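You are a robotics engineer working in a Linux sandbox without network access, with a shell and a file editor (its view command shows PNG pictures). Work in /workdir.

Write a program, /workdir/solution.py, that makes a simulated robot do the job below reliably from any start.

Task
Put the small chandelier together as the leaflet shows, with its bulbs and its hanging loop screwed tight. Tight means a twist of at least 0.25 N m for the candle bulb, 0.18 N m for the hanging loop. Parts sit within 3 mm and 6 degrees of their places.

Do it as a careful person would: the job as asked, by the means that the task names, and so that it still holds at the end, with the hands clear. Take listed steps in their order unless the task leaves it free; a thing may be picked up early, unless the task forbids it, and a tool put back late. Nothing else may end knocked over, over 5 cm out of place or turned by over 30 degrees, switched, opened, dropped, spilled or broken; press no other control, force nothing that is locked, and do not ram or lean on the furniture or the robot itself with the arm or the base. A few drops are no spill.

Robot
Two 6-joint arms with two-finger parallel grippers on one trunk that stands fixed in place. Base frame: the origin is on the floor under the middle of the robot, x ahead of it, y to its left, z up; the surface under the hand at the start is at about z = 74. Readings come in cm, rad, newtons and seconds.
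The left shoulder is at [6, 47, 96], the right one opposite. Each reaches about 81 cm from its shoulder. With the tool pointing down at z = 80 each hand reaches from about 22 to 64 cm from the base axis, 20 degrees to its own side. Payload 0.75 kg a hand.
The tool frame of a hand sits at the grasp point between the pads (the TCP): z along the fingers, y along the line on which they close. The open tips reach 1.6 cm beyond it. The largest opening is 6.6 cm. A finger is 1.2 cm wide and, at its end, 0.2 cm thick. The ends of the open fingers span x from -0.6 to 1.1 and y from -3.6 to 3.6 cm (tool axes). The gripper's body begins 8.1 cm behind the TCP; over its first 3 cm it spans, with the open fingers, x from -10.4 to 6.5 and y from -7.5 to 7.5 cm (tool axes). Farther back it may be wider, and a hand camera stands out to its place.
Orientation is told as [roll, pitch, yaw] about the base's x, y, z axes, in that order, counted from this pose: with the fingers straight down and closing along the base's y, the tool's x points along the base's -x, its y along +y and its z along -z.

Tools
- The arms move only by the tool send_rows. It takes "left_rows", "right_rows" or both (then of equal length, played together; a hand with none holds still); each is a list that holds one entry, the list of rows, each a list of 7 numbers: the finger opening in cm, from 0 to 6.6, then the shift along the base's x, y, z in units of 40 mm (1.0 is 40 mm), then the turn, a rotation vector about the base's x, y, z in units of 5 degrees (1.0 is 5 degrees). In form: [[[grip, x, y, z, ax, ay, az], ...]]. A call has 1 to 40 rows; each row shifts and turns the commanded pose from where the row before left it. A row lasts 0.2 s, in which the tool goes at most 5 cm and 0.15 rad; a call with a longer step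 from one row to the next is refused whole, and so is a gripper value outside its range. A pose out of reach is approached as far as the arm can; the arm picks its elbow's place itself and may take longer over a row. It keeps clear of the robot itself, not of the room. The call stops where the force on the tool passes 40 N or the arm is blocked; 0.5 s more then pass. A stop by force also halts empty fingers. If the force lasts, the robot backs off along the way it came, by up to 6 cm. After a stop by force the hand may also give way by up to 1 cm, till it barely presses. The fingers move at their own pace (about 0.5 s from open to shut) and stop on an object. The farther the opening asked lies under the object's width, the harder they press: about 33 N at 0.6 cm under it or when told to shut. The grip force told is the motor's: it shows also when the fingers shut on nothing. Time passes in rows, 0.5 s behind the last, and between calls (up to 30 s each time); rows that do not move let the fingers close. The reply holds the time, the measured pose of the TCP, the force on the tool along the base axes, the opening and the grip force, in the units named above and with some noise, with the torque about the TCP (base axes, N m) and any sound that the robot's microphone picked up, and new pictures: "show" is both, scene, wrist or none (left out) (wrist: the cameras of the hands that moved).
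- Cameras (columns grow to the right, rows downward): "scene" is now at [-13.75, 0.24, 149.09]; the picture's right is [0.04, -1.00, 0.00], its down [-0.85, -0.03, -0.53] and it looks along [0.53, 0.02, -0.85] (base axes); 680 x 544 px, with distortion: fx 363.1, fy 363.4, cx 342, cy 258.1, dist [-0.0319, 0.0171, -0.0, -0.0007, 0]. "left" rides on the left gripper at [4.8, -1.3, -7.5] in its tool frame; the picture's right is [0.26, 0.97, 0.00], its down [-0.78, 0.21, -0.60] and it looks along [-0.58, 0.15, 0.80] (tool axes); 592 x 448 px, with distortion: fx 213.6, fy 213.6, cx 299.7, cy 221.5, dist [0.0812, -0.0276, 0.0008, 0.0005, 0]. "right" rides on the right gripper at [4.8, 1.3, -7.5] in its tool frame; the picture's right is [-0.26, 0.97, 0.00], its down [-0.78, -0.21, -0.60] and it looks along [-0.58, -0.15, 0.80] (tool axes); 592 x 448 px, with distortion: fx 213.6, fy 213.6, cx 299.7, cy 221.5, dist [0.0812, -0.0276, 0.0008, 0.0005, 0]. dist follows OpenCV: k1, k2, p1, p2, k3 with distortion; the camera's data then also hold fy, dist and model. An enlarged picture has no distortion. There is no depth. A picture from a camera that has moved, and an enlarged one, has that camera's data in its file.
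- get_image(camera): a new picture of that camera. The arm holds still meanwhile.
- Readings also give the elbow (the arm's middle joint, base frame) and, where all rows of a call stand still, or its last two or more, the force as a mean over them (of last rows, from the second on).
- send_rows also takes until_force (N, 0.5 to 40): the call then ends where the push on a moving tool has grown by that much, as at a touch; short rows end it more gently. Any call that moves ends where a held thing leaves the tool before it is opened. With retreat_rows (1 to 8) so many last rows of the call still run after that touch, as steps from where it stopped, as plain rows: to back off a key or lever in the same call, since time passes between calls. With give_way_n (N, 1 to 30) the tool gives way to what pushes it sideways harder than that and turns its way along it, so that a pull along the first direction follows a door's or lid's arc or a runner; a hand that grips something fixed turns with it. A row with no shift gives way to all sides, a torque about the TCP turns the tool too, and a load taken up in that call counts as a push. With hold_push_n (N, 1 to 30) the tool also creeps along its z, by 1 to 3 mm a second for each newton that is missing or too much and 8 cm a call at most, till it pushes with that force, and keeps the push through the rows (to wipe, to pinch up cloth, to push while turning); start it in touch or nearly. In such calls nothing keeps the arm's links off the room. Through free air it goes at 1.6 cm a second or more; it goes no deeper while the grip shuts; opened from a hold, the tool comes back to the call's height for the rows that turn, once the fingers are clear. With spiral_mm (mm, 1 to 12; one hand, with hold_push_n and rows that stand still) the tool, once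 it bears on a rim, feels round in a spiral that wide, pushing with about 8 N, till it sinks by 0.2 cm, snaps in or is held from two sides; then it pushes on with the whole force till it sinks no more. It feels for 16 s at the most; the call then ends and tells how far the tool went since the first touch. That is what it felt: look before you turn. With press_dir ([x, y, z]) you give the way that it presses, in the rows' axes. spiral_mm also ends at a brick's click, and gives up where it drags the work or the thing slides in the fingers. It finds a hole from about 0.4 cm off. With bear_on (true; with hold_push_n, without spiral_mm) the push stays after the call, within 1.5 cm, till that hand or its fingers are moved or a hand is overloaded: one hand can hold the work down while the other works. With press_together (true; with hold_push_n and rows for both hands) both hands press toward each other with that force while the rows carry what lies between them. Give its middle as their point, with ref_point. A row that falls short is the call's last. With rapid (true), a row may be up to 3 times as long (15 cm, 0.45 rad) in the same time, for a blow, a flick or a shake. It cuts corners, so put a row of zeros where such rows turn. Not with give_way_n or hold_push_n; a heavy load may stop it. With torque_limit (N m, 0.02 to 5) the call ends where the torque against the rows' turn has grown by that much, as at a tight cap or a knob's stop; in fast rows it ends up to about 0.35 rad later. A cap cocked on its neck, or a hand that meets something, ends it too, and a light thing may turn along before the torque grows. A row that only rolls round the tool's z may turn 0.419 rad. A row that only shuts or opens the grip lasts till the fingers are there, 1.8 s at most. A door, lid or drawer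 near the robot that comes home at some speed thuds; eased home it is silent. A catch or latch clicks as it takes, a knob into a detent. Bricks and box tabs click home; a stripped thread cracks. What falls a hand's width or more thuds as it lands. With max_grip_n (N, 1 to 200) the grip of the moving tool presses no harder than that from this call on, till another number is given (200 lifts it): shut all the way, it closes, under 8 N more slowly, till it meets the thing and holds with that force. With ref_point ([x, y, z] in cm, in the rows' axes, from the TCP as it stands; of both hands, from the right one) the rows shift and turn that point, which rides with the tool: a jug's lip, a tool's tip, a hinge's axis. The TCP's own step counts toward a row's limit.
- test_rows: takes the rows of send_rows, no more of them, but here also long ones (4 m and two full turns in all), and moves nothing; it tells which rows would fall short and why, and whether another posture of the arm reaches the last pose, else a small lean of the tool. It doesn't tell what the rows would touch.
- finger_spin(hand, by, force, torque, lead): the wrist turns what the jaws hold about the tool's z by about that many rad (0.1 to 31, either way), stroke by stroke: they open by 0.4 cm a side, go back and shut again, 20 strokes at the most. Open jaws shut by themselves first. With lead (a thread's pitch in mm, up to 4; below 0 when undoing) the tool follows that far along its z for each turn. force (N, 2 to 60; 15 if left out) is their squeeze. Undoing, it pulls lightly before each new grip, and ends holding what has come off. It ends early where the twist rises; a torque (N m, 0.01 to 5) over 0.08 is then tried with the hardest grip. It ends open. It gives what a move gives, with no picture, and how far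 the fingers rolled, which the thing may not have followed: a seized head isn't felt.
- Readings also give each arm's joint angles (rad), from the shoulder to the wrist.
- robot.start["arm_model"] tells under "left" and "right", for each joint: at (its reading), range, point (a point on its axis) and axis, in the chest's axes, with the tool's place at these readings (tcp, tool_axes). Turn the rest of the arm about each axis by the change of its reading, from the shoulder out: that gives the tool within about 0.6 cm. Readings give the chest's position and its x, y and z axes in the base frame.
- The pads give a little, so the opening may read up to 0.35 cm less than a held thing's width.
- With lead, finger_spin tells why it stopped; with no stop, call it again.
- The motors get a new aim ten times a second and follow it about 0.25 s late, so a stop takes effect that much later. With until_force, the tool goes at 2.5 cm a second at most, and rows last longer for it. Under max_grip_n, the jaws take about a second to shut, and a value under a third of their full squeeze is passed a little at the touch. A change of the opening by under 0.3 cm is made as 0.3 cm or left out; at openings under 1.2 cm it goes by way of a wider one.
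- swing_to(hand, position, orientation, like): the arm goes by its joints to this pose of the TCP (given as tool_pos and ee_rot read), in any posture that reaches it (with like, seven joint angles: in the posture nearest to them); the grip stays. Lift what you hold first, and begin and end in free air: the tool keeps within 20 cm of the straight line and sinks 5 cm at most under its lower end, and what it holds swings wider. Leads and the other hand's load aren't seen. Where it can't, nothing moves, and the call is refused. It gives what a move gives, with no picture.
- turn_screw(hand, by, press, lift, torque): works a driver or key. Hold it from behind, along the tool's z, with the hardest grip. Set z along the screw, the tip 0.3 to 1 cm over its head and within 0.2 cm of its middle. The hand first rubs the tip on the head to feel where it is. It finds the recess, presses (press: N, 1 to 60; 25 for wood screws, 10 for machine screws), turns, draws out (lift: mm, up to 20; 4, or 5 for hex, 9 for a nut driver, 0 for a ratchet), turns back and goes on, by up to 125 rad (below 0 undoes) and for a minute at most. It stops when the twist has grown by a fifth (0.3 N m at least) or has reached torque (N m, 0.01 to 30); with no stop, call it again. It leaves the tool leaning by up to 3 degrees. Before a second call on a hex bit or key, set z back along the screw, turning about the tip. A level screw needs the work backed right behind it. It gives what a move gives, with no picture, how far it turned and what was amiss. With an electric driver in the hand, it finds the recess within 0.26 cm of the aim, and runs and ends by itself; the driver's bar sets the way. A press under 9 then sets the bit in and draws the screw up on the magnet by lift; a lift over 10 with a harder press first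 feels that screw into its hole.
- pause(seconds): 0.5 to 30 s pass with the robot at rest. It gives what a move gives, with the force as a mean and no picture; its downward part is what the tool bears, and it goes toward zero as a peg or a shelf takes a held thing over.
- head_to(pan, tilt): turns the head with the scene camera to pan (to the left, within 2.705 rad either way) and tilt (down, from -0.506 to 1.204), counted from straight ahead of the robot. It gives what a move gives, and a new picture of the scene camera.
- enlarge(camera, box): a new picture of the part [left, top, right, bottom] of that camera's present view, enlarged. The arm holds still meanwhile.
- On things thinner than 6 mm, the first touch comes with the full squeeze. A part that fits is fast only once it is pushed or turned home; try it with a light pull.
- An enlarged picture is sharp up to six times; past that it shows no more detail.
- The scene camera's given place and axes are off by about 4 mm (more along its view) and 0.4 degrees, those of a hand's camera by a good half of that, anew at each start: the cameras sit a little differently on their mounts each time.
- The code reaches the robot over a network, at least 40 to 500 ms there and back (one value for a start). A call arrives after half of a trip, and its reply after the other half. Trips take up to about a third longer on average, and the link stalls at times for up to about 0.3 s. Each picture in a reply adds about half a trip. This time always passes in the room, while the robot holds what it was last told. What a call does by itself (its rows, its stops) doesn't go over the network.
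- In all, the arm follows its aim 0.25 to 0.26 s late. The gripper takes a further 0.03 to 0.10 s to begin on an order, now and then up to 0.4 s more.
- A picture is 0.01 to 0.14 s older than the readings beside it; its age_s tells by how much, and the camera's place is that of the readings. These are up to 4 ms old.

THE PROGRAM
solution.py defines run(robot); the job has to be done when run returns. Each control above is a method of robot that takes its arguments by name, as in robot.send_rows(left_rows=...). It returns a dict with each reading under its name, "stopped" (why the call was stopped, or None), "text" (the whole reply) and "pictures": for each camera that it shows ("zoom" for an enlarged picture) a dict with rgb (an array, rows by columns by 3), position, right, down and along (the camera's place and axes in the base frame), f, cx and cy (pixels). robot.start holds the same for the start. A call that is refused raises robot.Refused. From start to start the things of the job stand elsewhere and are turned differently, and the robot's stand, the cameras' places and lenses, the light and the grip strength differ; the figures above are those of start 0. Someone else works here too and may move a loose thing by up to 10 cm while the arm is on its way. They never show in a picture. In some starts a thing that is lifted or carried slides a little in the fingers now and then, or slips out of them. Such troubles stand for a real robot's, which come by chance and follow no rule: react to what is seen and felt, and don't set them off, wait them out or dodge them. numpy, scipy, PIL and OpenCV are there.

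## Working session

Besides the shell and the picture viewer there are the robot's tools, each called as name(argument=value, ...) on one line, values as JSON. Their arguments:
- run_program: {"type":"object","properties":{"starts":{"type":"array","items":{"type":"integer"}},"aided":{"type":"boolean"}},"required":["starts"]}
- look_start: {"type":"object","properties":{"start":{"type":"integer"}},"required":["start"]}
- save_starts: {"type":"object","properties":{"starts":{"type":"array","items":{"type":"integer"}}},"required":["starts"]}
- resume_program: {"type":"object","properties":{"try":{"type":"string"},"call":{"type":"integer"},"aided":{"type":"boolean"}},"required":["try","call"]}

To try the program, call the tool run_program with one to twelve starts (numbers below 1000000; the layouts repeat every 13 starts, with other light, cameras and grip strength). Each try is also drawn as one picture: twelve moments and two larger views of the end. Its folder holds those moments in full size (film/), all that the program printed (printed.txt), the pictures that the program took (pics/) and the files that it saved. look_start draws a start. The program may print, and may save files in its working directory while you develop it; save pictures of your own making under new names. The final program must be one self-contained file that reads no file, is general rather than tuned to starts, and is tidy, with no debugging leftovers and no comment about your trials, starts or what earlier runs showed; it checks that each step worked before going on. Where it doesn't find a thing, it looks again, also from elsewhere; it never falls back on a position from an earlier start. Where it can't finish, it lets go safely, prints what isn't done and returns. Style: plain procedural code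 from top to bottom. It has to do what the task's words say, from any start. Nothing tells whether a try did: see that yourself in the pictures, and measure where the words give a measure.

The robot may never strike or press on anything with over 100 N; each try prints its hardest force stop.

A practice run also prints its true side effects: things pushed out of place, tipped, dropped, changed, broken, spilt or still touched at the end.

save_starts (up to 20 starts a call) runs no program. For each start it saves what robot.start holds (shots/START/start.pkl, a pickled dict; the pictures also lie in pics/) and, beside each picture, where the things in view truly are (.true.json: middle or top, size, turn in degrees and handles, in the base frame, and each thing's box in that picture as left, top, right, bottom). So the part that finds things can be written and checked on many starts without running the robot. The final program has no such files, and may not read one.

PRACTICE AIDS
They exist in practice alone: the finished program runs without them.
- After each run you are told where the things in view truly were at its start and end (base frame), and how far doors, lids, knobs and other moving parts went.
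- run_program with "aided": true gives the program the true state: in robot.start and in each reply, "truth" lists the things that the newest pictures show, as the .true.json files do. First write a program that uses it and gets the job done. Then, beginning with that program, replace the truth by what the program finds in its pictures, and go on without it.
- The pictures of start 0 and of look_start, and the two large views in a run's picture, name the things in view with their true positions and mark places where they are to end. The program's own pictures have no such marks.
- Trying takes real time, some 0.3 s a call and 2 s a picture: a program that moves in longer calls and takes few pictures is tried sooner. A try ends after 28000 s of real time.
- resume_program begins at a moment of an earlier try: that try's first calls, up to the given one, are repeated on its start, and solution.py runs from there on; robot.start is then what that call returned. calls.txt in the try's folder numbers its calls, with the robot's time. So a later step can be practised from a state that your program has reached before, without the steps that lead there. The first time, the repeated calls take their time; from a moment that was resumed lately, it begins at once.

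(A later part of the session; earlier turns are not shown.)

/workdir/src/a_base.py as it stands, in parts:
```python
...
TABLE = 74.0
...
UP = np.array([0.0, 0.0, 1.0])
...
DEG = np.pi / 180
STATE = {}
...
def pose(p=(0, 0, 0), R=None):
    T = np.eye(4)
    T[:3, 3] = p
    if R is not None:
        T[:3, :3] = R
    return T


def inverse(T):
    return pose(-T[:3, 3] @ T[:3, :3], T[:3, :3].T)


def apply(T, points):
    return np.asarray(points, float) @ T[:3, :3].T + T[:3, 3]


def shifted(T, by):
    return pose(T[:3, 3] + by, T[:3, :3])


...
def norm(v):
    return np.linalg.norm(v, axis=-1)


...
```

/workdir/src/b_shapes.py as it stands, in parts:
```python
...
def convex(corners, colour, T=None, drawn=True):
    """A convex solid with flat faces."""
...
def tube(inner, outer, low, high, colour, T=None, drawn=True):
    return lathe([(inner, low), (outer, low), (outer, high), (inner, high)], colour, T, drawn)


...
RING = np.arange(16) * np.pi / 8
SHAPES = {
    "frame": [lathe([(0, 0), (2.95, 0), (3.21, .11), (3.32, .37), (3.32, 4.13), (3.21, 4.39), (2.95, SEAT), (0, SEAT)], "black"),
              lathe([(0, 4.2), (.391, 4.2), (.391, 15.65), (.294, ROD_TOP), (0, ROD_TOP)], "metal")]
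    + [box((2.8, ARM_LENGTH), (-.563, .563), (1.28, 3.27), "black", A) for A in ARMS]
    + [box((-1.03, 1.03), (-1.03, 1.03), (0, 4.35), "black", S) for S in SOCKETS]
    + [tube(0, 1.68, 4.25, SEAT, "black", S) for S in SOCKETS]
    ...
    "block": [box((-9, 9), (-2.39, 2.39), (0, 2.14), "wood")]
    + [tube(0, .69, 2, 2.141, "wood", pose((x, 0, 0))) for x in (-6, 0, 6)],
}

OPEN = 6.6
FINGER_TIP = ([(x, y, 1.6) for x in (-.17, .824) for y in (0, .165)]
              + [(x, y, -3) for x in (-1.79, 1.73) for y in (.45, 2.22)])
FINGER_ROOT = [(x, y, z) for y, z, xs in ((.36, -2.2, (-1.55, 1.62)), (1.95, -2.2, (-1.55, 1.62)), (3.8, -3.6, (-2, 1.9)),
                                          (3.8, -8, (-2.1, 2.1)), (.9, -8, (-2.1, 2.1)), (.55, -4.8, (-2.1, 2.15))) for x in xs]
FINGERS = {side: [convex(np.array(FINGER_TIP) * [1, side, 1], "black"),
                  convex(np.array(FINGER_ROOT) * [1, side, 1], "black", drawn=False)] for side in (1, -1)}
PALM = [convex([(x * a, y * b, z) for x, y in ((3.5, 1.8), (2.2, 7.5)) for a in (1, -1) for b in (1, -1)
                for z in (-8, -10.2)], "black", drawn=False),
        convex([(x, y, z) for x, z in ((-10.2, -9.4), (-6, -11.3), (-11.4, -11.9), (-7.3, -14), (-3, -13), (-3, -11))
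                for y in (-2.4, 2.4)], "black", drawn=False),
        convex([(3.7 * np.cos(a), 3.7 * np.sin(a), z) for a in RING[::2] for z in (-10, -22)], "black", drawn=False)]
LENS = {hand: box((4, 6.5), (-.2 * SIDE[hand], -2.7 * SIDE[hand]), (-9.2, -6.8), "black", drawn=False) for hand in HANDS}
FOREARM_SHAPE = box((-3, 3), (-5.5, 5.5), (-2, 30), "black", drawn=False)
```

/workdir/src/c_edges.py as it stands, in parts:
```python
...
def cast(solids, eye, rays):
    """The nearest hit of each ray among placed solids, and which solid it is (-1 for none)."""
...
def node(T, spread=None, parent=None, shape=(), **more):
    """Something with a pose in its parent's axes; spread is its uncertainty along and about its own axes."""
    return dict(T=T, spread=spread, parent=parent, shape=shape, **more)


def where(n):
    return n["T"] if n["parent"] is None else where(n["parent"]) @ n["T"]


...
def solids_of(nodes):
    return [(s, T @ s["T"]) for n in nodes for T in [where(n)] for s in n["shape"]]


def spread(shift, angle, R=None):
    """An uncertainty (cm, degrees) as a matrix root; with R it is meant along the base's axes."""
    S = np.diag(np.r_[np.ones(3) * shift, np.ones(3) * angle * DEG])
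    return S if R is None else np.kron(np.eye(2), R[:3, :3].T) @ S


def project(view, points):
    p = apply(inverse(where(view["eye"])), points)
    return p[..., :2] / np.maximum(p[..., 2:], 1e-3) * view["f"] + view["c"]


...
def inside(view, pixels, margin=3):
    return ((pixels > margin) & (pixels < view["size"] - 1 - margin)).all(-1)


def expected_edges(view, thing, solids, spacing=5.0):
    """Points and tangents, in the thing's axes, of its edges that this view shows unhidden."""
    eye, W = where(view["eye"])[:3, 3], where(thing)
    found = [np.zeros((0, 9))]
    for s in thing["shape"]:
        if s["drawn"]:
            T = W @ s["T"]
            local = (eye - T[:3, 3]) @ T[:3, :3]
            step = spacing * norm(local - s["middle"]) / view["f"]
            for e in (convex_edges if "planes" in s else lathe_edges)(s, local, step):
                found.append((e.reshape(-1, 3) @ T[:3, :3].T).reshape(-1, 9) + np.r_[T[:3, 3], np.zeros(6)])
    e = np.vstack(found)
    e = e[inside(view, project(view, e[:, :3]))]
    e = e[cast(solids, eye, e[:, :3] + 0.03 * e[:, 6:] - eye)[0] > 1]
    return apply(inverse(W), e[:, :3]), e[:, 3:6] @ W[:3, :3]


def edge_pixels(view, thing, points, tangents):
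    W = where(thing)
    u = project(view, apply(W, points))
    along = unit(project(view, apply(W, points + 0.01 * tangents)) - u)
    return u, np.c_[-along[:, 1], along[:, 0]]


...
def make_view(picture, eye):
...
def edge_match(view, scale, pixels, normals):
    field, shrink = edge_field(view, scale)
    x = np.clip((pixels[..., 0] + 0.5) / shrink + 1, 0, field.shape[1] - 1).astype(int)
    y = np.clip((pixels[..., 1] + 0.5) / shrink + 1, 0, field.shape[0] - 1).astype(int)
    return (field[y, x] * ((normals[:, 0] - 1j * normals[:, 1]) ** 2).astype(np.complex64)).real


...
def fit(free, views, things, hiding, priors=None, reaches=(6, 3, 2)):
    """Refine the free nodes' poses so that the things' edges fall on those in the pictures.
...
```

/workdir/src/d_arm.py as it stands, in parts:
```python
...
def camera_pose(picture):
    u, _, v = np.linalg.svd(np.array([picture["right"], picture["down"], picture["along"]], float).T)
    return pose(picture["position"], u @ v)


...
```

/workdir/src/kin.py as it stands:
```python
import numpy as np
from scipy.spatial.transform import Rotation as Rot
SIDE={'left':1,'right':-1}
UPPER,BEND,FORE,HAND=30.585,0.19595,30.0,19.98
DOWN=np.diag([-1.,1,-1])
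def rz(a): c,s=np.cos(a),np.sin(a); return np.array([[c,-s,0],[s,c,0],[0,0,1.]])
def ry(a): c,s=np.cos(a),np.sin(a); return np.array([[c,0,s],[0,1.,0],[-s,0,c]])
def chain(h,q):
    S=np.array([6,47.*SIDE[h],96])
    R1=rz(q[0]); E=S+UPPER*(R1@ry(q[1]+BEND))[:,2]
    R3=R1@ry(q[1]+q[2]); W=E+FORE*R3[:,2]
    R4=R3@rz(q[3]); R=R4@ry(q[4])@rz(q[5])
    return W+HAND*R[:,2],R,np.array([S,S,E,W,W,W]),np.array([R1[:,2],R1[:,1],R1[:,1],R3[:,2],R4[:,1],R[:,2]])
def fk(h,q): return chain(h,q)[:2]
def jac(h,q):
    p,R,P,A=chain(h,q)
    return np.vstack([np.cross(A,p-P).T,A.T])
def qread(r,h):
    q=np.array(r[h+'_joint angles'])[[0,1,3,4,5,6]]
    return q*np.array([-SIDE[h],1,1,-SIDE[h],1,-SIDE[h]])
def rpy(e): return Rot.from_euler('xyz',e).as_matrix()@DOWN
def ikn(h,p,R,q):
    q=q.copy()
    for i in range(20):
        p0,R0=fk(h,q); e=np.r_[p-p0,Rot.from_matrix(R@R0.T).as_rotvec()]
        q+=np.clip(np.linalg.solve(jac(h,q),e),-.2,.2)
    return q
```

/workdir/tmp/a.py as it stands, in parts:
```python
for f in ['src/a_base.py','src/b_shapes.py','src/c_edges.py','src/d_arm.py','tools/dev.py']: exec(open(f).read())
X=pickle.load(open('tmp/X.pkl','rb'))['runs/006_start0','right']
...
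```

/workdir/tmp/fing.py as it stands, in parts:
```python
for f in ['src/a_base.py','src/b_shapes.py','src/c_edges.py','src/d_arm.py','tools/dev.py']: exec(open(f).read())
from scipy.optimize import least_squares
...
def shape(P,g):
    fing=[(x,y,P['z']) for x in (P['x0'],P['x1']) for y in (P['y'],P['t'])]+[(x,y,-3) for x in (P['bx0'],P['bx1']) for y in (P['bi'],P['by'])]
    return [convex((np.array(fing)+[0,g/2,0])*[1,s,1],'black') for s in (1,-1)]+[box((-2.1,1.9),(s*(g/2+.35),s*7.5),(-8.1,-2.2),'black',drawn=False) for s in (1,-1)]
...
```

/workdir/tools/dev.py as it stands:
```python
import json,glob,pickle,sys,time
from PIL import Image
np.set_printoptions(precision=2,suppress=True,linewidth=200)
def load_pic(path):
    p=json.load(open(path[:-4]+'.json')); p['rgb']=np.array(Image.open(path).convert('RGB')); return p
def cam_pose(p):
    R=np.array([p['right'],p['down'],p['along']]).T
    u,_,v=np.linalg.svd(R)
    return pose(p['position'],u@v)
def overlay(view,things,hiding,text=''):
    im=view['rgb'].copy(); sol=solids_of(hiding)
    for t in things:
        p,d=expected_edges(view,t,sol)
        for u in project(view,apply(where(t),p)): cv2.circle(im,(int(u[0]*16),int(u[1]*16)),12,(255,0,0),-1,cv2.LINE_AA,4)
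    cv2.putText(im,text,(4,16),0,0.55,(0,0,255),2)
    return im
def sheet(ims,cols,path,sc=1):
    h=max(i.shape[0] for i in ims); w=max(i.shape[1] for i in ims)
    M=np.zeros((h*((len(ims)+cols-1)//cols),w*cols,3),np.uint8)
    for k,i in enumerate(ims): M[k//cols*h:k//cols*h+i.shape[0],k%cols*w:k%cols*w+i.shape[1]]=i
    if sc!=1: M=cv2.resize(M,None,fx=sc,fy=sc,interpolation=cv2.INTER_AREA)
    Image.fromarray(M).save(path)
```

```bash
cd /workdir && rm src/kin.py && python - <<'E'
s=open('src/b_shapes.py').read()
s=s.replace('''    + [tube(0, .69, 2, 2.141, "wood", pose((x, 0, 0))) for x in (-6, 0, 6)],
}
''','''    + [tube(0, .69, 2, 2.141, "wood", pose((x, 0, 0))) for x in (-6, 0, 6)],
    "leaflet": [convex([(x, y, z) for x, z in ((0, 0), (0, .5), (13.4, 26.5), (14.4, 26), (1, 0)) for y in (-21, 21)], "white")],
}
COUNTS = {"leaflet": 1, "frame": 1, "block": 1, "shade": 3, "collar": 1, "cup": 3, "bulb": 3, "loop": 1, "sleeve": 1}


def rest(height, tilt, roll=0.0):
    return pose((0, 0, TABLE + height), ry(tilt * DEG) @ rz(roll * DEG))


RESTS = {kind: [rest(0, 0)] for kind in SHAPES}
RESTS["bulb"] = [rest(.47, 73.9), rest(1.66, 90.3)]
RESTS["loop"] = [rest(1.61, 106, 90)]
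TUMBLED = {"cup": [rest(1.64, 180), rest(2.78, 90)], "collar": [rest(2, 180), rest(2.23, 151)], "sleeve": [rest(1.39, 90)],
           "shade": [rest(2.68, 88.2), rest(9.8, 180)], "loop": [rest(0, 0)], "bulb": [rest(3.28, 110.5)]}


def skin(shape, step):
    """Points spread over a shape's surface, about step cm apart."""
    found = []
    for s in shape:
        if "planes" in s:
            points = [s["corners"]]
            for a, b, c in s["corners"][ConvexHull(s["corners"]).simplices]:
                n = int(max(norm(b - a), norm(c - a), norm(c - b)) / step) + 1
                u, v = np.array([(i, j) for i in range(n + 1) for j in range(n + 1 - i)]).T / n
                points.append(a + np.outer(u, b - a) + np.outer(v, c - a))
        else:
            rings = np.vstack([np.linspace(a, b, int(norm(b - a) / step) + 1, endpoint=False) for a, b in zip(s["a"], s["b"])])
            points = [np.c_[r * np.cos(t), r * np.sin(t), z + 0 * t] for r, z in rings
                      for t in [np.linspace(0, 2 * np.pi, int(2 * np.pi * r / step) + 3, endpoint=False)]]
        found.append(apply(s["T"], np.vstack(points)))
    found = np.vstack(found)
    return found[np.sort(np.unique(np.round(found / (0.7 * step)), axis=0, return_index=True)[1])]


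SKINS = {kind: skin(shape, 1.5 if kind == "leaflet" else 0.6) for kind, shape in SHAPES.items()}
MIDDLES = {kind: np.array([0, 0, points[:, 2].max() / 2]) for kind, points in SKINS.items()}
''')
open('src/b_shapes.py','w').write(s)
E
cat > src/e_find.py <<'E'


# ---------------------------------------------------------------- finding things on the table

TABLE_AREA = np.array([[20.0, -61.0], [88.0, 61.0]])


def mosaic(pictures, eye):
    """One view made of enlarged pictures from the same camera."""
    f = np.mean([p["f"] for p in pictures])
    spans = np.array([(np.array([[0, 0], np.shape(p["rgb"])[1::-1]]) - [p["cx"], p["cy"]]) * f / p["f"] for p in pictures])
    low = np.array([spans[:, 0, 0].min(), spans[:, 0, 1].max()]) + 2
    size = (np.array([spans[:, 1, 0].max(), spans[:, 1, 1].min()]) - 2 - low).astype(int)
    nearest = np.abs(np.arange(size[0]) + low[0] - spans[:, :, :1].mean(1)).argmin(0)
    rgb = np.zeros((size[1], size[0], 3), np.uint8)
    for k, p in enumerate(pictures):
        M = np.c_[np.eye(2) * f / p["f"], spans[k, 0] - low]
        whole = cv2.warpAffine(np.asarray(p["rgb"], np.uint8), M, tuple(size.tolist()), flags=cv2.INTER_CUBIC)
        rgb[:, nearest == k] = whole[:, nearest == k]
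    return make_view(dict(rgb=rgb, f=f, cx=-low[0], cy=-low[1]), eye)


def silhouettes(view, nodes, grow):
    """The mask of the pixels that the nodes cover, grown by so many pixels."""
    mask = np.zeros(view["rgb"].shape[:2], np.uint8)
    back = inverse(where(view["eye"]))
    for s, T in solids_of(nodes):
        points = apply(T, s["corners"] if "planes" in s else [(r * np.cos(t), r * np.sin(t), z) for r, z in s["a"] for t in RING])
        points = points[apply(back, points)[:, 2] > 0.5]
        if len(points) > 2:
            cv2.fillConvexPoly(mask, cv2.convexHull(project(view, points).round().astype(np.int32)), 1)
    return cv2.dilate(mask, np.ones((2 * grow + 1, 2 * grow + 1), np.uint8)) > 0


def colour_maps(view):
    """How much each pixel looks like each material, judged against the table's own colour."""
    if "colours" not in view:
        r, g, b = np.moveaxis(cv2.GaussianBlur(view["rgb"].astype(np.float32), (0, 0), 1.0) + 8, 2, 0)
        features = np.dstack([(r + g) / 2, 2 * b / (r + g), r / g])
        yellow = (features[..., 1] < 0.75) & (features[..., 0] > 0.55 * np.percentile(features[..., 0], 90))
        light, blue, red = np.moveaxis(features / np.median(features[yellow | ~yellow.any()], 0), 2, 0)
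        black = np.clip((0.55 - light) / 0.15, 0, 1)
        pale = np.clip((blue - 1.08) / 0.12, 0, 1)
        view["colours"] = dict(black=black * np.maximum(pale, np.clip((0.35 - light) / 0.1, 0, 1)), white=pale * (1 - black),
                               wood=np.clip((red - 1.04) / 0.05, 0, 1) * (1 - black),
                               metal=np.maximum(pale, np.clip((0.9 - light) / 0.15, 0, 1)))
    return view["colours"]


def pixel_values(image, pixels):
    x, y = np.moveaxis(np.round(pixels).astype(int), -1, 0)
    within = (x >= 0) & (y >= 0) & (x < image.shape[1]) & (y < image.shape[0])
    return image[y * within, x * within] * within


def probes(kind):
    """A few points well within a kind's outline, by the colour that should show there."""
    found = {}
    for s in SHAPES[kind]:
        points = skin([s], 3.0 if kind == "leaflet" else 0.8)
        found.setdefault(s["colour"], []).append(points + 0.15 * (points.mean(0) - points))
    found = {colour: np.vstack(points) for colour, points in found.items()}
    if kind == "leaflet":
        found["white"] = found["white"][found["white"][:, 2] < 8]
    share = 48 / sum(len(points) for points in found.values())
    return {colour: np.random.default_rng(0).permutation(points)[:int(len(points) * share) + 1] for colour, points in found.items()}


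PROBES = {kind: probes(kind) for kind in SHAPES}


def is_round(kind, T):
    return kind in ("sleeve", "collar", "cup", "bulb", "shade") and abs(T[2, 2]) > 0.99


def on_table(kind, T, wide=0.4):
    """A thing that rests on the table, free to slide and turn there."""
    return node(T, spread([wide, wide, 0.02], [0.2, 0.2, 0.1 if is_round(kind, T) else 25 * wide], T), None, SHAPES[kind], kind=kind)


def guesses(view, kind, rests, covered, area, count):
    """The most likely poses for a kind of thing in the uncovered part of a view, by its colours and then its edges."""
    maps = {colour: np.where(covered, 0.3, colour_maps(view)[colour]) for colour in PROBES[kind]}
    step, turns = {"leaflet": (1.0, np.arange(-15, 16, 3)), "frame": (0.8, np.arange(0, 120, 5)),
                   "block": (0.8, np.arange(0, 180, 6))}.get(kind, (0.4, np.arange(0, 360, 15)))
    spots = np.stack(np.meshgrid(*[np.arange(a, b, step) for a, b in area.T], 0.0), -1).reshape(-1, 3)
    main = max(PROBES[kind], key=lambda colour: len(PROBES[kind][colour]))
    near = cv2.blur(np.where(covered, 0, maps[main]).astype(np.float32), (15, 15))
    spots = spots[pixel_values(near, project(view, spots + UP * apply(rests[0], PROBES[kind][main].mean(0))[2])) > 0.1]
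    if not len(spots):
        return []
    turned = [pose(R=rz(a * DEG)) @ T for T in rests for a in ([0] if is_round(kind, T) else turns)]
    turned = [shifted(T, -apply(T, PROBES[kind][main].mean(0)) * [1, 1, 0]) for T in turned]
    tint = np.array([np.hstack([pixel_values(maps[colour], project(view, spots[:, None] + apply(T, points)))
                                for colour, points in PROBES[kind].items()]).mean(1) for T in turned])
    likely = tint >= max(0.4, np.sort(tint, None)[-min(tint.size, 4000)])
    cells, found = np.round(spots / 10) @ [1, 100, 0], []
    for k, T in enumerate(turned):
        for cell in np.unique(cells[likely[k]]):
            group = np.flatnonzero(likely[k] & (cells == cell))
            middle = spots[group].mean(0)
            thing = on_table(kind, shifted(T, middle))
            points, tangents = expected_edges(view, thing, solids_of([thing]))
            if len(points) > 5:
                pixels = project(view, apply(T, points) + spots[group, None])
                match = edge_match(view, 2 if step < 0.5 else 4, pixels, edge_pixels(view, thing, points, tangents)[1])
                score = tint[k, group] + 2 * np.where(pixel_values(covered, pixels), 0.1, match).mean(1)
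                found += [(score[i], shifted(T, spots[group[i]]), spots[group[i]]) for i in np.argsort(-score)[:30]]
    chosen = []
    for _, T, spot in sorted(found, key=lambda entry: -entry[0]):
        if all(norm(spot - other) > 2.5 or T[:3, 2] @ U[:3, 2] < 0.5 for U, other in chosen):
            chosen.append((T, spot))
            if len(chosen) == count:
                break
    return [T for T, _ in chosen]


def likeness(view, thing, others):
    """From 0 to 1: how well the view's colours agree with the thing where it is unhidden, and how much of it is."""
    eye, solids, values, count = where(view["eye"])[:3, 3], solids_of(others), [], 0
    for colour, points in PROBES[thing["kind"]].items():
        points, count = apply(where(thing), points), count + len(points)
        points = points[inside(view, project(view, points)) & (cast(solids, eye, points - eye)[0] > 1)]
        values += list(pixel_values(colour_maps(view)[colour], project(view, points)))
    return (np.mean(values) if values else 0.0), len(values) / count


def find(view, kind, count, known, area=TABLE_AREA, tumbled=False):
    """Up to count things of a kind that the view shows besides the known ones."""
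    covered, rated = silhouettes(view, known, 1), []
    for T in guesses(view, kind, RESTS[kind] + TUMBLED.get(kind, []) * tumbled, covered, area, 2 * count + 4):
        thing = on_table(kind, T, 1.0 if kind == "leaflet" else 0.4)
        fit([thing], [view], [thing], known + [thing], reaches=(8, 4, 2))
        rated.append(thing)
    found = []
    while rated and len(found) < count:
        covered = silhouettes(view, known + found, 0)
        for thing in rated:
            fit([], [view], [thing], known + found + [thing], reaches=(2,))
            fresh = 1 - pixel_values(covered, project(view, apply(thing["T"], np.vstack(list(PROBES[kind].values()))))).mean()
            thing["merit"] = thing["found"] / (thing["sighted"] + 6) * likeness(view, thing, known + found)[0] ** 0.5 * min(1, 4 * fresh)
        rated.sort(key=lambda thing: thing["merit"])
        if rated[-1]["merit"] < (0.3 if kind in ("leaflet", "frame", "block") else 0.45):
            break
        found.append(rated.pop())
    STATE["next"] = rated[-1]["merit"] if rated else 0
    return found
E
cat > tools/env.py <<'E'
import glob as _g
for _f in sorted(_g.glob('/workdir/src/[a-z]_*.py'))+['/workdir/tools/dev.py']: exec(compile(open(_f).read(),_f,'exec'))
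NAMES={'chandelier frame':'frame','hanging loop':'loop','opal shade':'shade','leaflet':'leaflet','candle bulb':'bulb','shade cup':'cup','stem collar':'collar','bulb block':'block','stem sleeve':'sleeve'}
E
cat > tmp/det.py <<'E'
exec(open('tools/env.py').read())
ims=[]
for run in sys.argv[1:]:
    t0=time.time()
    ps=[load_pic(f'{run}/pics/00{k}_zoom.png') for k in (4,5,6)]
    E=camera_pose(ps[0]); head=node(E,spread([.01,.01,.6],[.4,.4,.01],E))
    v=mosaic(ps,head); known=[]; out=[]
    truth=pickle.load(open(run+'/log.pkl','rb'))[3][2]['truth']
    for kind,n in COUNTS.items():
        fs=find(v,kind,n,known); known+=fs
        if kind in('frame','shade','sleeve'): fit([head]+known[1:],[v],known[1:],known,[E]+[k['T'] for k in known[1:]])
        ds=[min([norm(apply(f['T'],MIDDLES[kind])[:2]-t['centre'][:2]) for t in truth if NAMES[t['name']]==kind]+[99]) for f in fs]
        out.append('%s %s(%d)%s'%(kind[:3],','.join('%d'%(100*f['merit']) for f in fs),100*STATE['next'],'!!!' if len(fs)<n or (kind not in('leaflet',) and max(ds)>2.5+3*(kind=='frame')) else ''))
    print(run[-3:],' '.join(out),'%.1fs'%(time.time()-t0))
    ims.append(overlay(v,known,known,run))
sheet(ims[:4],1,'tmp/a.png',.8)
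E
export OMP_NUM_THREADS=1; python tmp/det.py runs/007_start104 runs/008_start1*
```

```text
104 lea 69(44) fra 82(63) blo (0)!!! sha 92,89,86(25) col 84(41) cup 62,57,55(16) bul 85,75,64(52) loo 68(21) sle 70(29) 3.0s
105 lea 91(53) fra 81(29) blo (0)!!! sha 88,86,85(16) col 86(50) cup 65,54,51(12) bul 46(43)!!! loo 82(21) sle 83(24) 3.4s
106 lea 63(54) fra 80(19) blo (0)!!! sha 90,89,88(30) col 82(44) cup 67,62,53(23) bul 83,73,66(62) loo (29)!!! sle 79(32) 2.8s
107 lea 66(53) fra 80(35) blo (0)!!! sha 92,88,86(21) col 66(41) cup 68,61,54(12) bul 89,78,63(62) loo (23)!!! sle 83(43) 2.7s
108 lea 90(51) fra 89(84) blo (0)!!! sha 90,90,87(29) col 86(39) cup 63,56,52(15) bul (43)!!! loo (21)!!! sle (22)!!! 4.0s
109 lea 72(47) fra 68(27) blo (0)!!! sha 92,90,87(22) col 84(44) cup 73,65,53(20) bul (40)!!! loo (23)!!! sle 87(34) 3.5s
110 lea 77(42) fra 77(31) blo (0)!!! sha 91,88,82(68) col 84(42) cup 68,62,56(27) bul 77,72,72(50) loo (23)!!! sle 84(49) 2.9s
111 lea 85(68) fra 83(20) blo (0)!!! sha 92,90,89(31) col 86(56) cup 64,64,53(12) bul 45(43)!!! loo 85(26) sle 90(24) 4.0s
112 lea 87(43) fra 83(20) blo (12)!!! sha 91,88,85(21) col 84(42) cup 63,60,53(25) bul 84,67,63(58) loo 82(25) sle 85(37) 2.9s
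113 lea 86(51) fra 85(82) blo (0)!!! sha 91,85,85(66) col 85(40) cup 65,65,56(21) bul (40)!!! loo 79(19) sle 57(37) 2.6s
114 lea 76(46) fra 71(20) blo 43(0) sha 92,88,87(17) col 83(42) cup 57,56,53(17) bul (34)!!! loo (25)!!! sle 86(35) 3.1s
115 lea 91(53) fra 82(26) blo (0)!!! sha 94,86,85(31) col 88(43) cup 62,53,53(19) bul (41)!!! loo (23)!!! sle 87(46) 3.4s
116 lea 70(53) fra 87(30) blo (0)!!! sha 93,86,75(19) col 85(40) cup 65,59,56(14) bul (42)!!! loo (19)!!! sle (21)!!! 4.5s
```

```bash
cd /workdir && cat > tmp/a.py <<'E'
exec(open('tools/env.py').read())
ims=[]
for run in sys.argv[1:]:
    ps=[load_pic(f'{run}/pics/00{k}_zoom.png') for k in (4,5,6)]
    E=camera_pose(ps[0]); head=node(E,spread([.01,.01,.6],[.4,.4,.01],E))
    v=mosaic(ps,head)
    r, g, b = np.moveaxis(cv2.GaussianBlur(v["rgb"].astype(np.float32), (0, 0), 1.0) + 8, 2, 0)
    features = np.dstack([(r + g) / 2, 2 * b / (r + g), r / g])
    yellow = (features[..., 1] < 0.75) & (features[..., 0] > 0.55 * np.percentile(features[..., 0], 90))
    m=np.median(features[yellow],0); print(m); F=features/m
    sl=np.s_[60:460,700:1400]
    ims+= [v['rgb'][sl],np.clip(np.dstack([(F[...,2]-1)*1500+128,F[...,0]*0,(F[...,1]-1)*400+128]),0,255).astype(np.uint8)[sl]]
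sheet(ims,2,'tmp/a.png',1)
E
export OMP_NUM_THREADS=1; python tmp/a.py runs/008_start1{08,09,13}
```

```text
[234.15   0.61   1.08]
[219.48   0.62   1.06]
[231.36   0.59   1.13]
```

View /workdir/tmp/a.png

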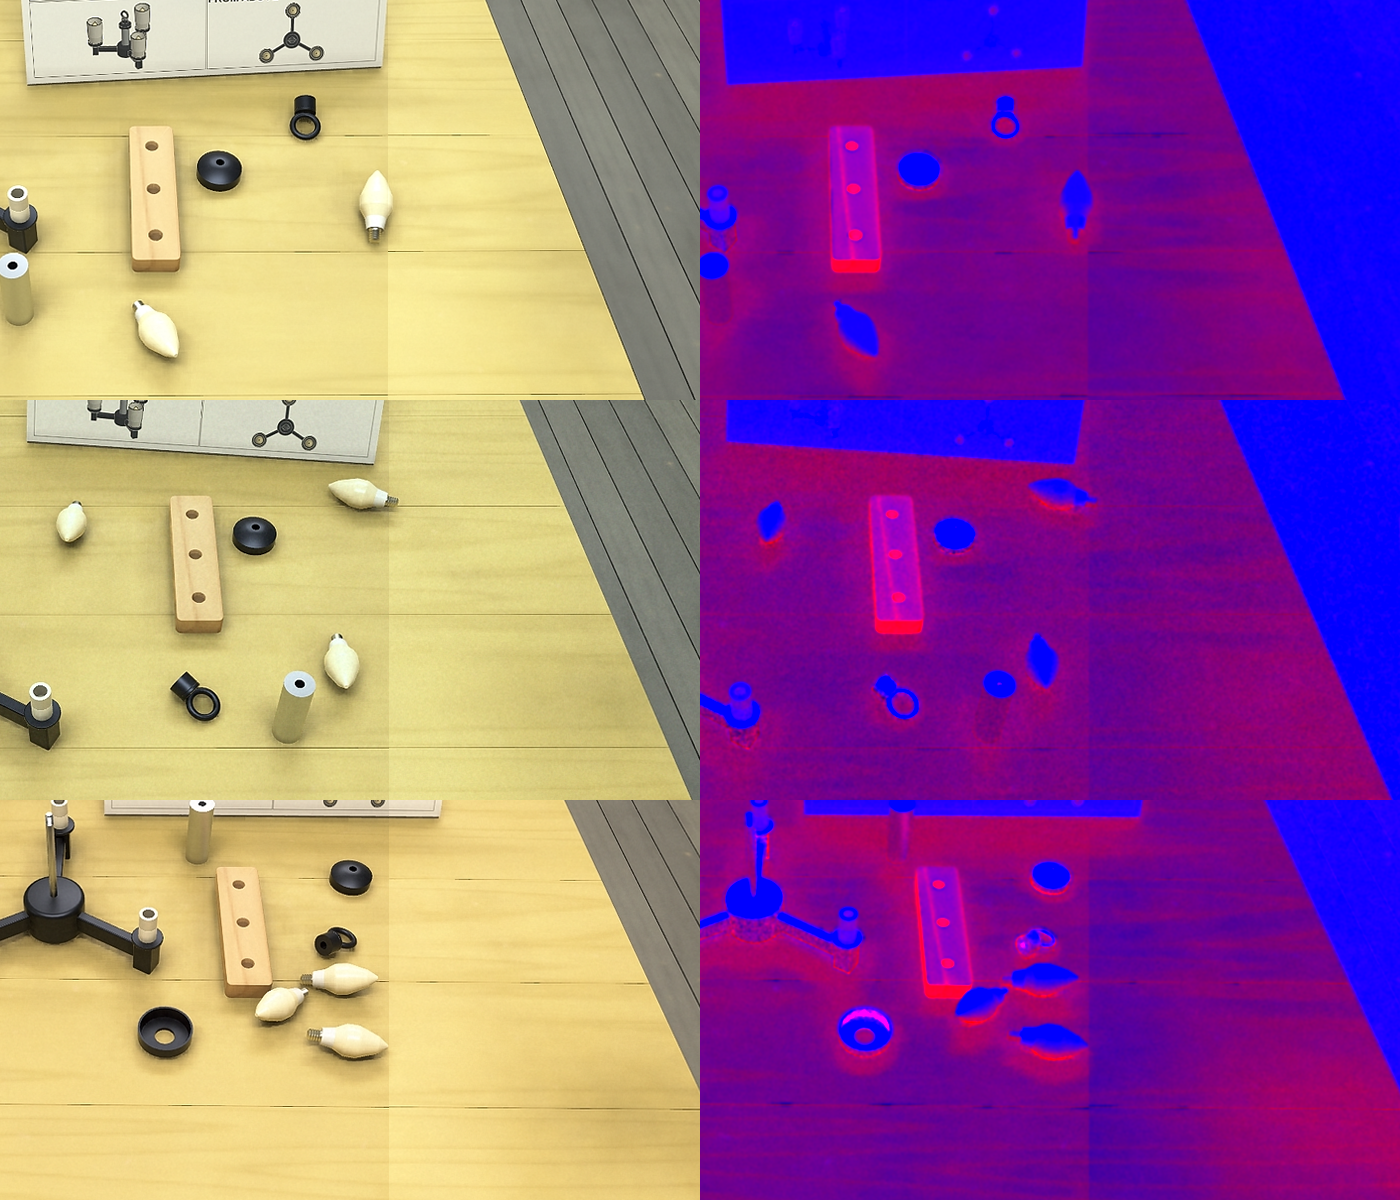

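```bash
cd /workdir && python - <<'E'
s=open('src/c_edges.py').read()
s=s.replace('''    found = [np.zeros((0, 9))]
    for s in thing["shape"]:''','''    found, black = [np.zeros((0, 9))], []
    for s in thing["shape"]:''')
s=s.replace('''np.r_[T[:3, 3], np.zeros(6)])
    e = np.vstack(found)
    e = e[inside(view, project(view, e[:, :3]))]
    e = e[cast(solids, eye, e[:, :3] + 0.03 * e[:, 6:] - eye)[0] > 1]
''','''np.r_[T[:3, 3], np.zeros(6)])
                black += [s["colour"] == "black"] * len(e)
    e = np.vstack(found)
    shown = inside(view, project(view, e[:, :3]))
    e, black = e[shown], np.array(black, bool)[shown]
    depth, behind = cast(solids, eye, e[:, :3] + 0.03 * e[:, 6:] - eye)
    e = e[(depth > 1) & ~(black & np.array([s["colour"] == "black" for s, _ in solids] + [False])[behind])]
''')
s=s.replace('of its edges that this view shows unhidden."""','of its edges that are neither hidden nor black on black."""')
open('src/c_edges.py','w').write(s)
s=open('src/e_find.py').read()
s=s.replace('''    nearest = np.abs(np.arange(size[0]) + low[0] - spans[:, :, :1].mean(1)).argmin(0)
    rgb = np.zeros((size[1], size[0], 3), np.uint8)
    for k, p in enumerate(pictures):
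        M = np.c_[np.eye(2) * f / p["f"], spans[k, 0] - low]
        whole = cv2.warpAffine(np.asarray(p["rgb"], np.uint8), M, tuple(size.tolist()), flags=cv2.INTER_CUBIC)
        rgb[:, nearest == k] = whole[:, nearest == k]
    return make_view(dict(rgb=rgb, f=f, cx=-low[0], cy=-low[1]), eye)
''','''    depth = np.ptp(spans[:, :, :1], axis=1) / 2 - np.abs(np.arange(size[0]) + low[0] - spans[:, :, :1].mean(1))
    weights, rgb = np.clip(depth - depth.max(0) + 60, 0, None), 0
    for p, span, weight in zip(pictures, spans, weights / weights.sum(0)):
        M = np.c_[np.eye(2) * f / p["f"], span[0] - low]
        rgb = rgb + weight[:, None] * cv2.warpAffine(np.asarray(p["rgb"], np.uint8), M, tuple(size.tolist()), flags=cv2.INTER_CUBIC)
    return make_view(dict(rgb=rgb.round(), f=f, cx=-low[0], cy=-low[1]), eye)
''')
s=s.replace('wood=np.clip((red - 1.04) / 0.05, 0, 1) * (1 - black),','wood=np.clip((red - 1.02) / 0.035, 0, 1) * (1 - black),')
s=s.replace('''np.clip((0.9 - light) / 0.15, 0, 1)))
''','''np.clip((0.9 - light) / 0.15, 0, 1)))
        top = cv2.morphologyEx(((blue < 1.12) & (light > 0.6)).astype(np.uint8), cv2.MORPH_OPEN, np.ones((9, 9), np.uint8))
        patches = cv2.findContours(top, cv2.RETR_EXTERNAL, cv2.CHAIN_APPROX_SIMPLE)[0]
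        if patches:
            cv2.fillConvexPoly(top, cv2.convexHull(max(patches, key=cv2.contourArea)), 2)
        view["colours"] = {colour: values * (top == 2) for colour, values in view["colours"].items()}
''')
s=s.replace("-min(tint.size, 4000)","-min(tint.size, 8000)")
open('src/e_find.py','w').write(s)
E
export OMP_NUM_THREADS=1; python tmp/det.py runs/007_start104 runs/008_start1*
```

```text
104 lea 68(45) fra 87(71) blo 48(29) sha 92,89,86(24) col 79(40) cup 72,72,66(18) bul 85,75,64(52) loo 69(37) sle 70(53) 2.6s
105 lea 91(53) fra 85(29) blo 53(31)!!! sha 89,86,85(38) col 81(49) cup 72,68,64(8) bul 76,76,49(40) loo 82(28) sle 83(33) 2.5s
106 lea 63(53) fra 83(20) blo (21)!!! sha 90,89,88(28) col 79(44) cup 69,67,59(33) bul 83,73,64(60) loo 81(46) sle 81(33) 2.5s
107 lea 66(53) fra 84(80) blo 32(32)!!! sha 92,89,86(25) col 64(52) cup 67,65,61(25) bul 89,78,63(62) loo 81(33) sle 83(47) 2.3s
108 lea 88(46) fra 93(87) blo 36(35)!!! sha 93,90,87(29) col 80(54) cup 76,72,68(16) bul 86,75,47(47) loo 76(41) sle 81(39) 2.8s
109 lea 72(47) fra 69(23) blo 55(32)!!! sha 92,90,87(17) col 80(54) cup 72,64,64(23) bul 85,68,68(52) loo 82(42) sle 87(34) 2.7s
110 lea 77(39) fra 78(26) blo 47(35)!!! sha 92,88,82(68) col 79(50) cup 78,69,64(37) bul 77,74,73(52) loo 79(39) sle 84(52) 2.6s
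111 lea 85(60) fra 87(25) blo 36(32)!!! sha 92,89,89(29) col 82(45) cup 66,66,62(30) bul 78,77,58(52) loo 81(31) sle 90(43) 2.8s
112 lea 87(43) fra 86(29) blo (25)!!! sha 91,88,85(20) col 79(52) cup 67,67,62(36) bul 85,67,63(58) loo 82(41) sle 85(37) 3.3s
113 lea 86(49) fra 88(85) blo (26)!!! sha 91,86,85(20) col 80(46) cup 75,74,69(22) bul 78,72,71(53) loo 78(34) sle 57(37) 3.0s
114 lea 76(45) fra 72(18) blo 57(36) sha 92,89,87(23) col 77(45) cup 76,71,65(14) bul 71,66,61(41) loo 73(27) sle 84(56) 2.8s
115 lea 91(51) fra 85(27) blo (24)!!! sha 94,85,85(31) col 82(52) cup 75,70,67(18) bul 81,80,76(62) loo 79(36) sle 87(46) 3.4s
116 lea 70(53) fra 90(35) blo 67(44)!!! sha 93,86,75(22) col 81(47) cup 68,68,63(14) bul 86,81,75(46) loo 82(21) sle 87(56) 3.1s
```

```bash
cd /workdir && sed -i 's/ims.append(overlay(v,known,known,run))/ims.append(overlay(v,known,known,run)[30:480,500:1250])/; s/sheet(ims\[:4\],1,.tmp\/a.png.,.8)/sheet(ims[:4],2,"tmp\/a.png",1.1)/' tmp/det.py; export OMP_NUM_THREADS=1; python tmp/det.py runs/008_start1{05,08,16,06}
```

```text
105 lea 91(53) fra 85(29) blo 53(31)!!! sha 89,86,85(38) col 81(49) cup 72,68,64(8) bul 76,76,49(40) loo 82(28) sle 83(33) 2.6s
108 lea 88(46) fra 93(87) blo 36(35)!!! sha 93,90,87(29) col 80(54) cup 76,72,68(16) bul 86,75,47(47) loo 76(41) sle 81(39) 3.0s
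116 lea 70(53) fra 90(35) blo 67(44)!!! sha 93,86,75(22) col 81(47) cup 68,68,63(14) bul 86,81,75(46) loo 82(21) sle 87(56) 3.0s
106 lea 63(53) fra 83(20) blo (21)!!! sha 90,89,88(28) col 79(44) cup 69,67,59(33) bul 83,73,64(60) loo 81(46) sle 81(33) 2.5s
```

View /workdir/tmp/a.png

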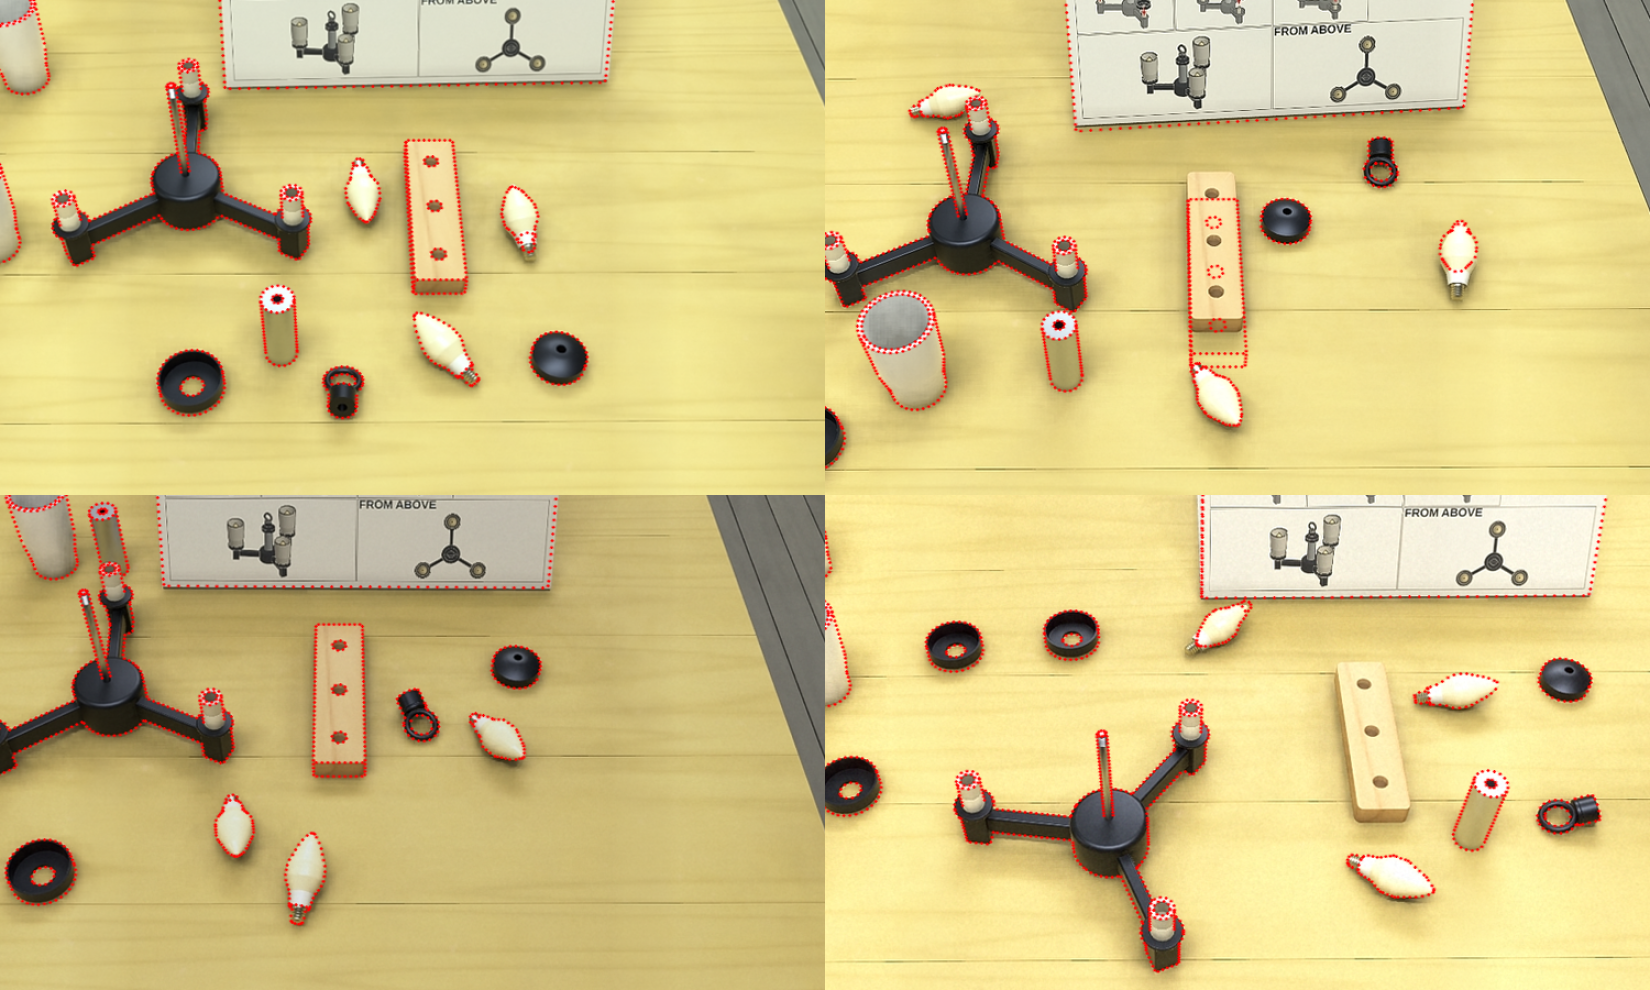

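```bash
cd /workdir && python - <<'E'
s=open('src/e_find.py').read()
s=s.replace("likely = tint >= max(0.4, np.sort(tint, None)[-min(tint.size, 8000)])","likely = tint >= np.maximum(0.5 * tint.max(), np.sort(tint, 1)[:, -min(len(spots), 700), None])")
s=s.replace("area, 2 * count + 4)","area, 4 * count + 3)")
s=s.replace("T[:3, 2] @ U[:3, 2] < 0.5 for U","T[:3, 2] @ U[:3, 2] < 0.5 or abs(T[2, 2] - U[2, 2]) > 0.1 for U")
s=s.replace('wood=np.clip((red - 1.02) / 0.035, 0, 1) * (1 - black),','wood=np.clip((red + 0.15 * np.clip(blue, 1, 1.2) - 1.175) / 0.03, 0, 1) * (1 - black),')
open('src/e_find.py','w').write(s)
E
sed -i "s/'rb'))\[3\]\[2\]\['truth'\]/'rb')); truth=truth[0][2]['truth']+truth[3][2]['truth']/" tmp/det.py
export OMP_NUM_THREADS=1; python tmp/det.py runs/007_start104 runs/008_start1*
```

```text
104 lea 68(45) fra 87(71) blo 78(42) sha 92,89,86(24) col 79(40) cup 72,72,66(0) bul 85,75,66(64) loo 69(36) sle 70(40) 2.8s
105 lea 91(53) fra 85(29) blo 72(48) sha 89,86,85(38) col 81(49) cup 72,68,64(0) bul 76,76,72(55) loo 82(28) sle 83(37) 2.7s
106 lea 63(53) fra 83(20) blo 38(27) sha 90,89,88(28) col 79(44) cup 67,67,59(33) bul 83,73,63(61) loo 81(36) sle 80(36) 3.3s
107 lea 66(53) fra 84(80) blo 74(43) sha 92,89,86(25) col 64(52) cup 68,65,61(12) bul 89,76,72(62) loo 81(33) sle 83(44) 2.5s
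108 lea 88(49) fra 93(87) blo 84(50) sha 93,90,87(29) col 80(54) cup 76,72,68(11) bul 86,75,73(57) loo 76(42) sle 81(39) 3.1s
109 lea 72(47) fra 69(23) blo 72(44) sha 92,90,87(11) col 80(54) cup 72,64,64(15) bul 85,79,68(52) loo 82(42) sle 87(35) 2.9s
110 lea 77(42) fra 78(26) blo 71(45) sha 92,88,82(16) col 79(50) cup 78,69,64(36) bul 77,74,73(63) loo 79(35) sle 84(52) 2.8s
111 lea 85(60) fra 87(25) blo 54(38) sha 92,89,89(29) col 82(45) cup 68,66,62(28) bul 82,78,77(54) loo 81(31) sle 90(45) 2.9s
112 lea 87(43) fra 86(29) blo (25)!!! sha 91,88,85(20) col 79(52) cup 67,67,62(36) bul 85,67,63(58) loo 82(41) sle 85(37) 4.5s
113 lea 86(52) fra 88(85) blo 64(38) sha 91,86,85(20) col 80(46) cup 75,75,69(14) bul 78,72,52(48) loo 73(33) sle 55(37) 2.9s
114 lea 76(45) fra 72(23) blo 79(44) sha 92,89,87(23) col 77(45) cup 77,71,65(13) bul 71,66,58(51) loo 73(42) sle 84(56) 3.4s
115 lea 91(51) fra 85(27) blo (27)!!! sha 94,85,85(31) col 82(52) cup 75,70,67(9) bul 81,80,76(62) loo 79(36) sle 87(46) 4.3s
116 lea 70(53) fra 90(35) blo 86(58) sha 93,86,75(22) col 81(47) cup 68,68,63(14) bul 86,81,75(52) loo 82(38) sle 87(56) 3.3s
```

```bash
cd /workdir && export OMP_NUM_THREADS=1; sed -i 's/"tmp\/a.png",1.1/"tmp\/a.png",.9/' tmp/det.py; python tmp/det.py runs/008_start1{12,15,13,09}
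```

```text
112 lea 87(43) fra 86(29) blo (25)!!! sha 91,88,85(20) col 79(52) cup 67,67,62(36) bul 85,67,63(58) loo 82(41) sle 85(37) 4.6s
115 lea 91(51) fra 85(27) blo (27)!!! sha 94,85,85(31) col 82(52) cup 75,70,67(9) bul 81,80,76(62) loo 79(36) sle 87(46) 4.4s
113 lea 86(52) fra 88(85) blo 64(38) sha 91,86,85(20) col 80(46) cup 75,75,69(14) bul 78,72,52(48) loo 73(33) sle 55(37) 3.0s
109 lea 72(47) fra 69(23) blo 72(44) sha 92,90,87(11) col 80(54) cup 72,64,64(15) bul 85,79,68(52) loo 82(42) sle 87(35) 3.0s
```

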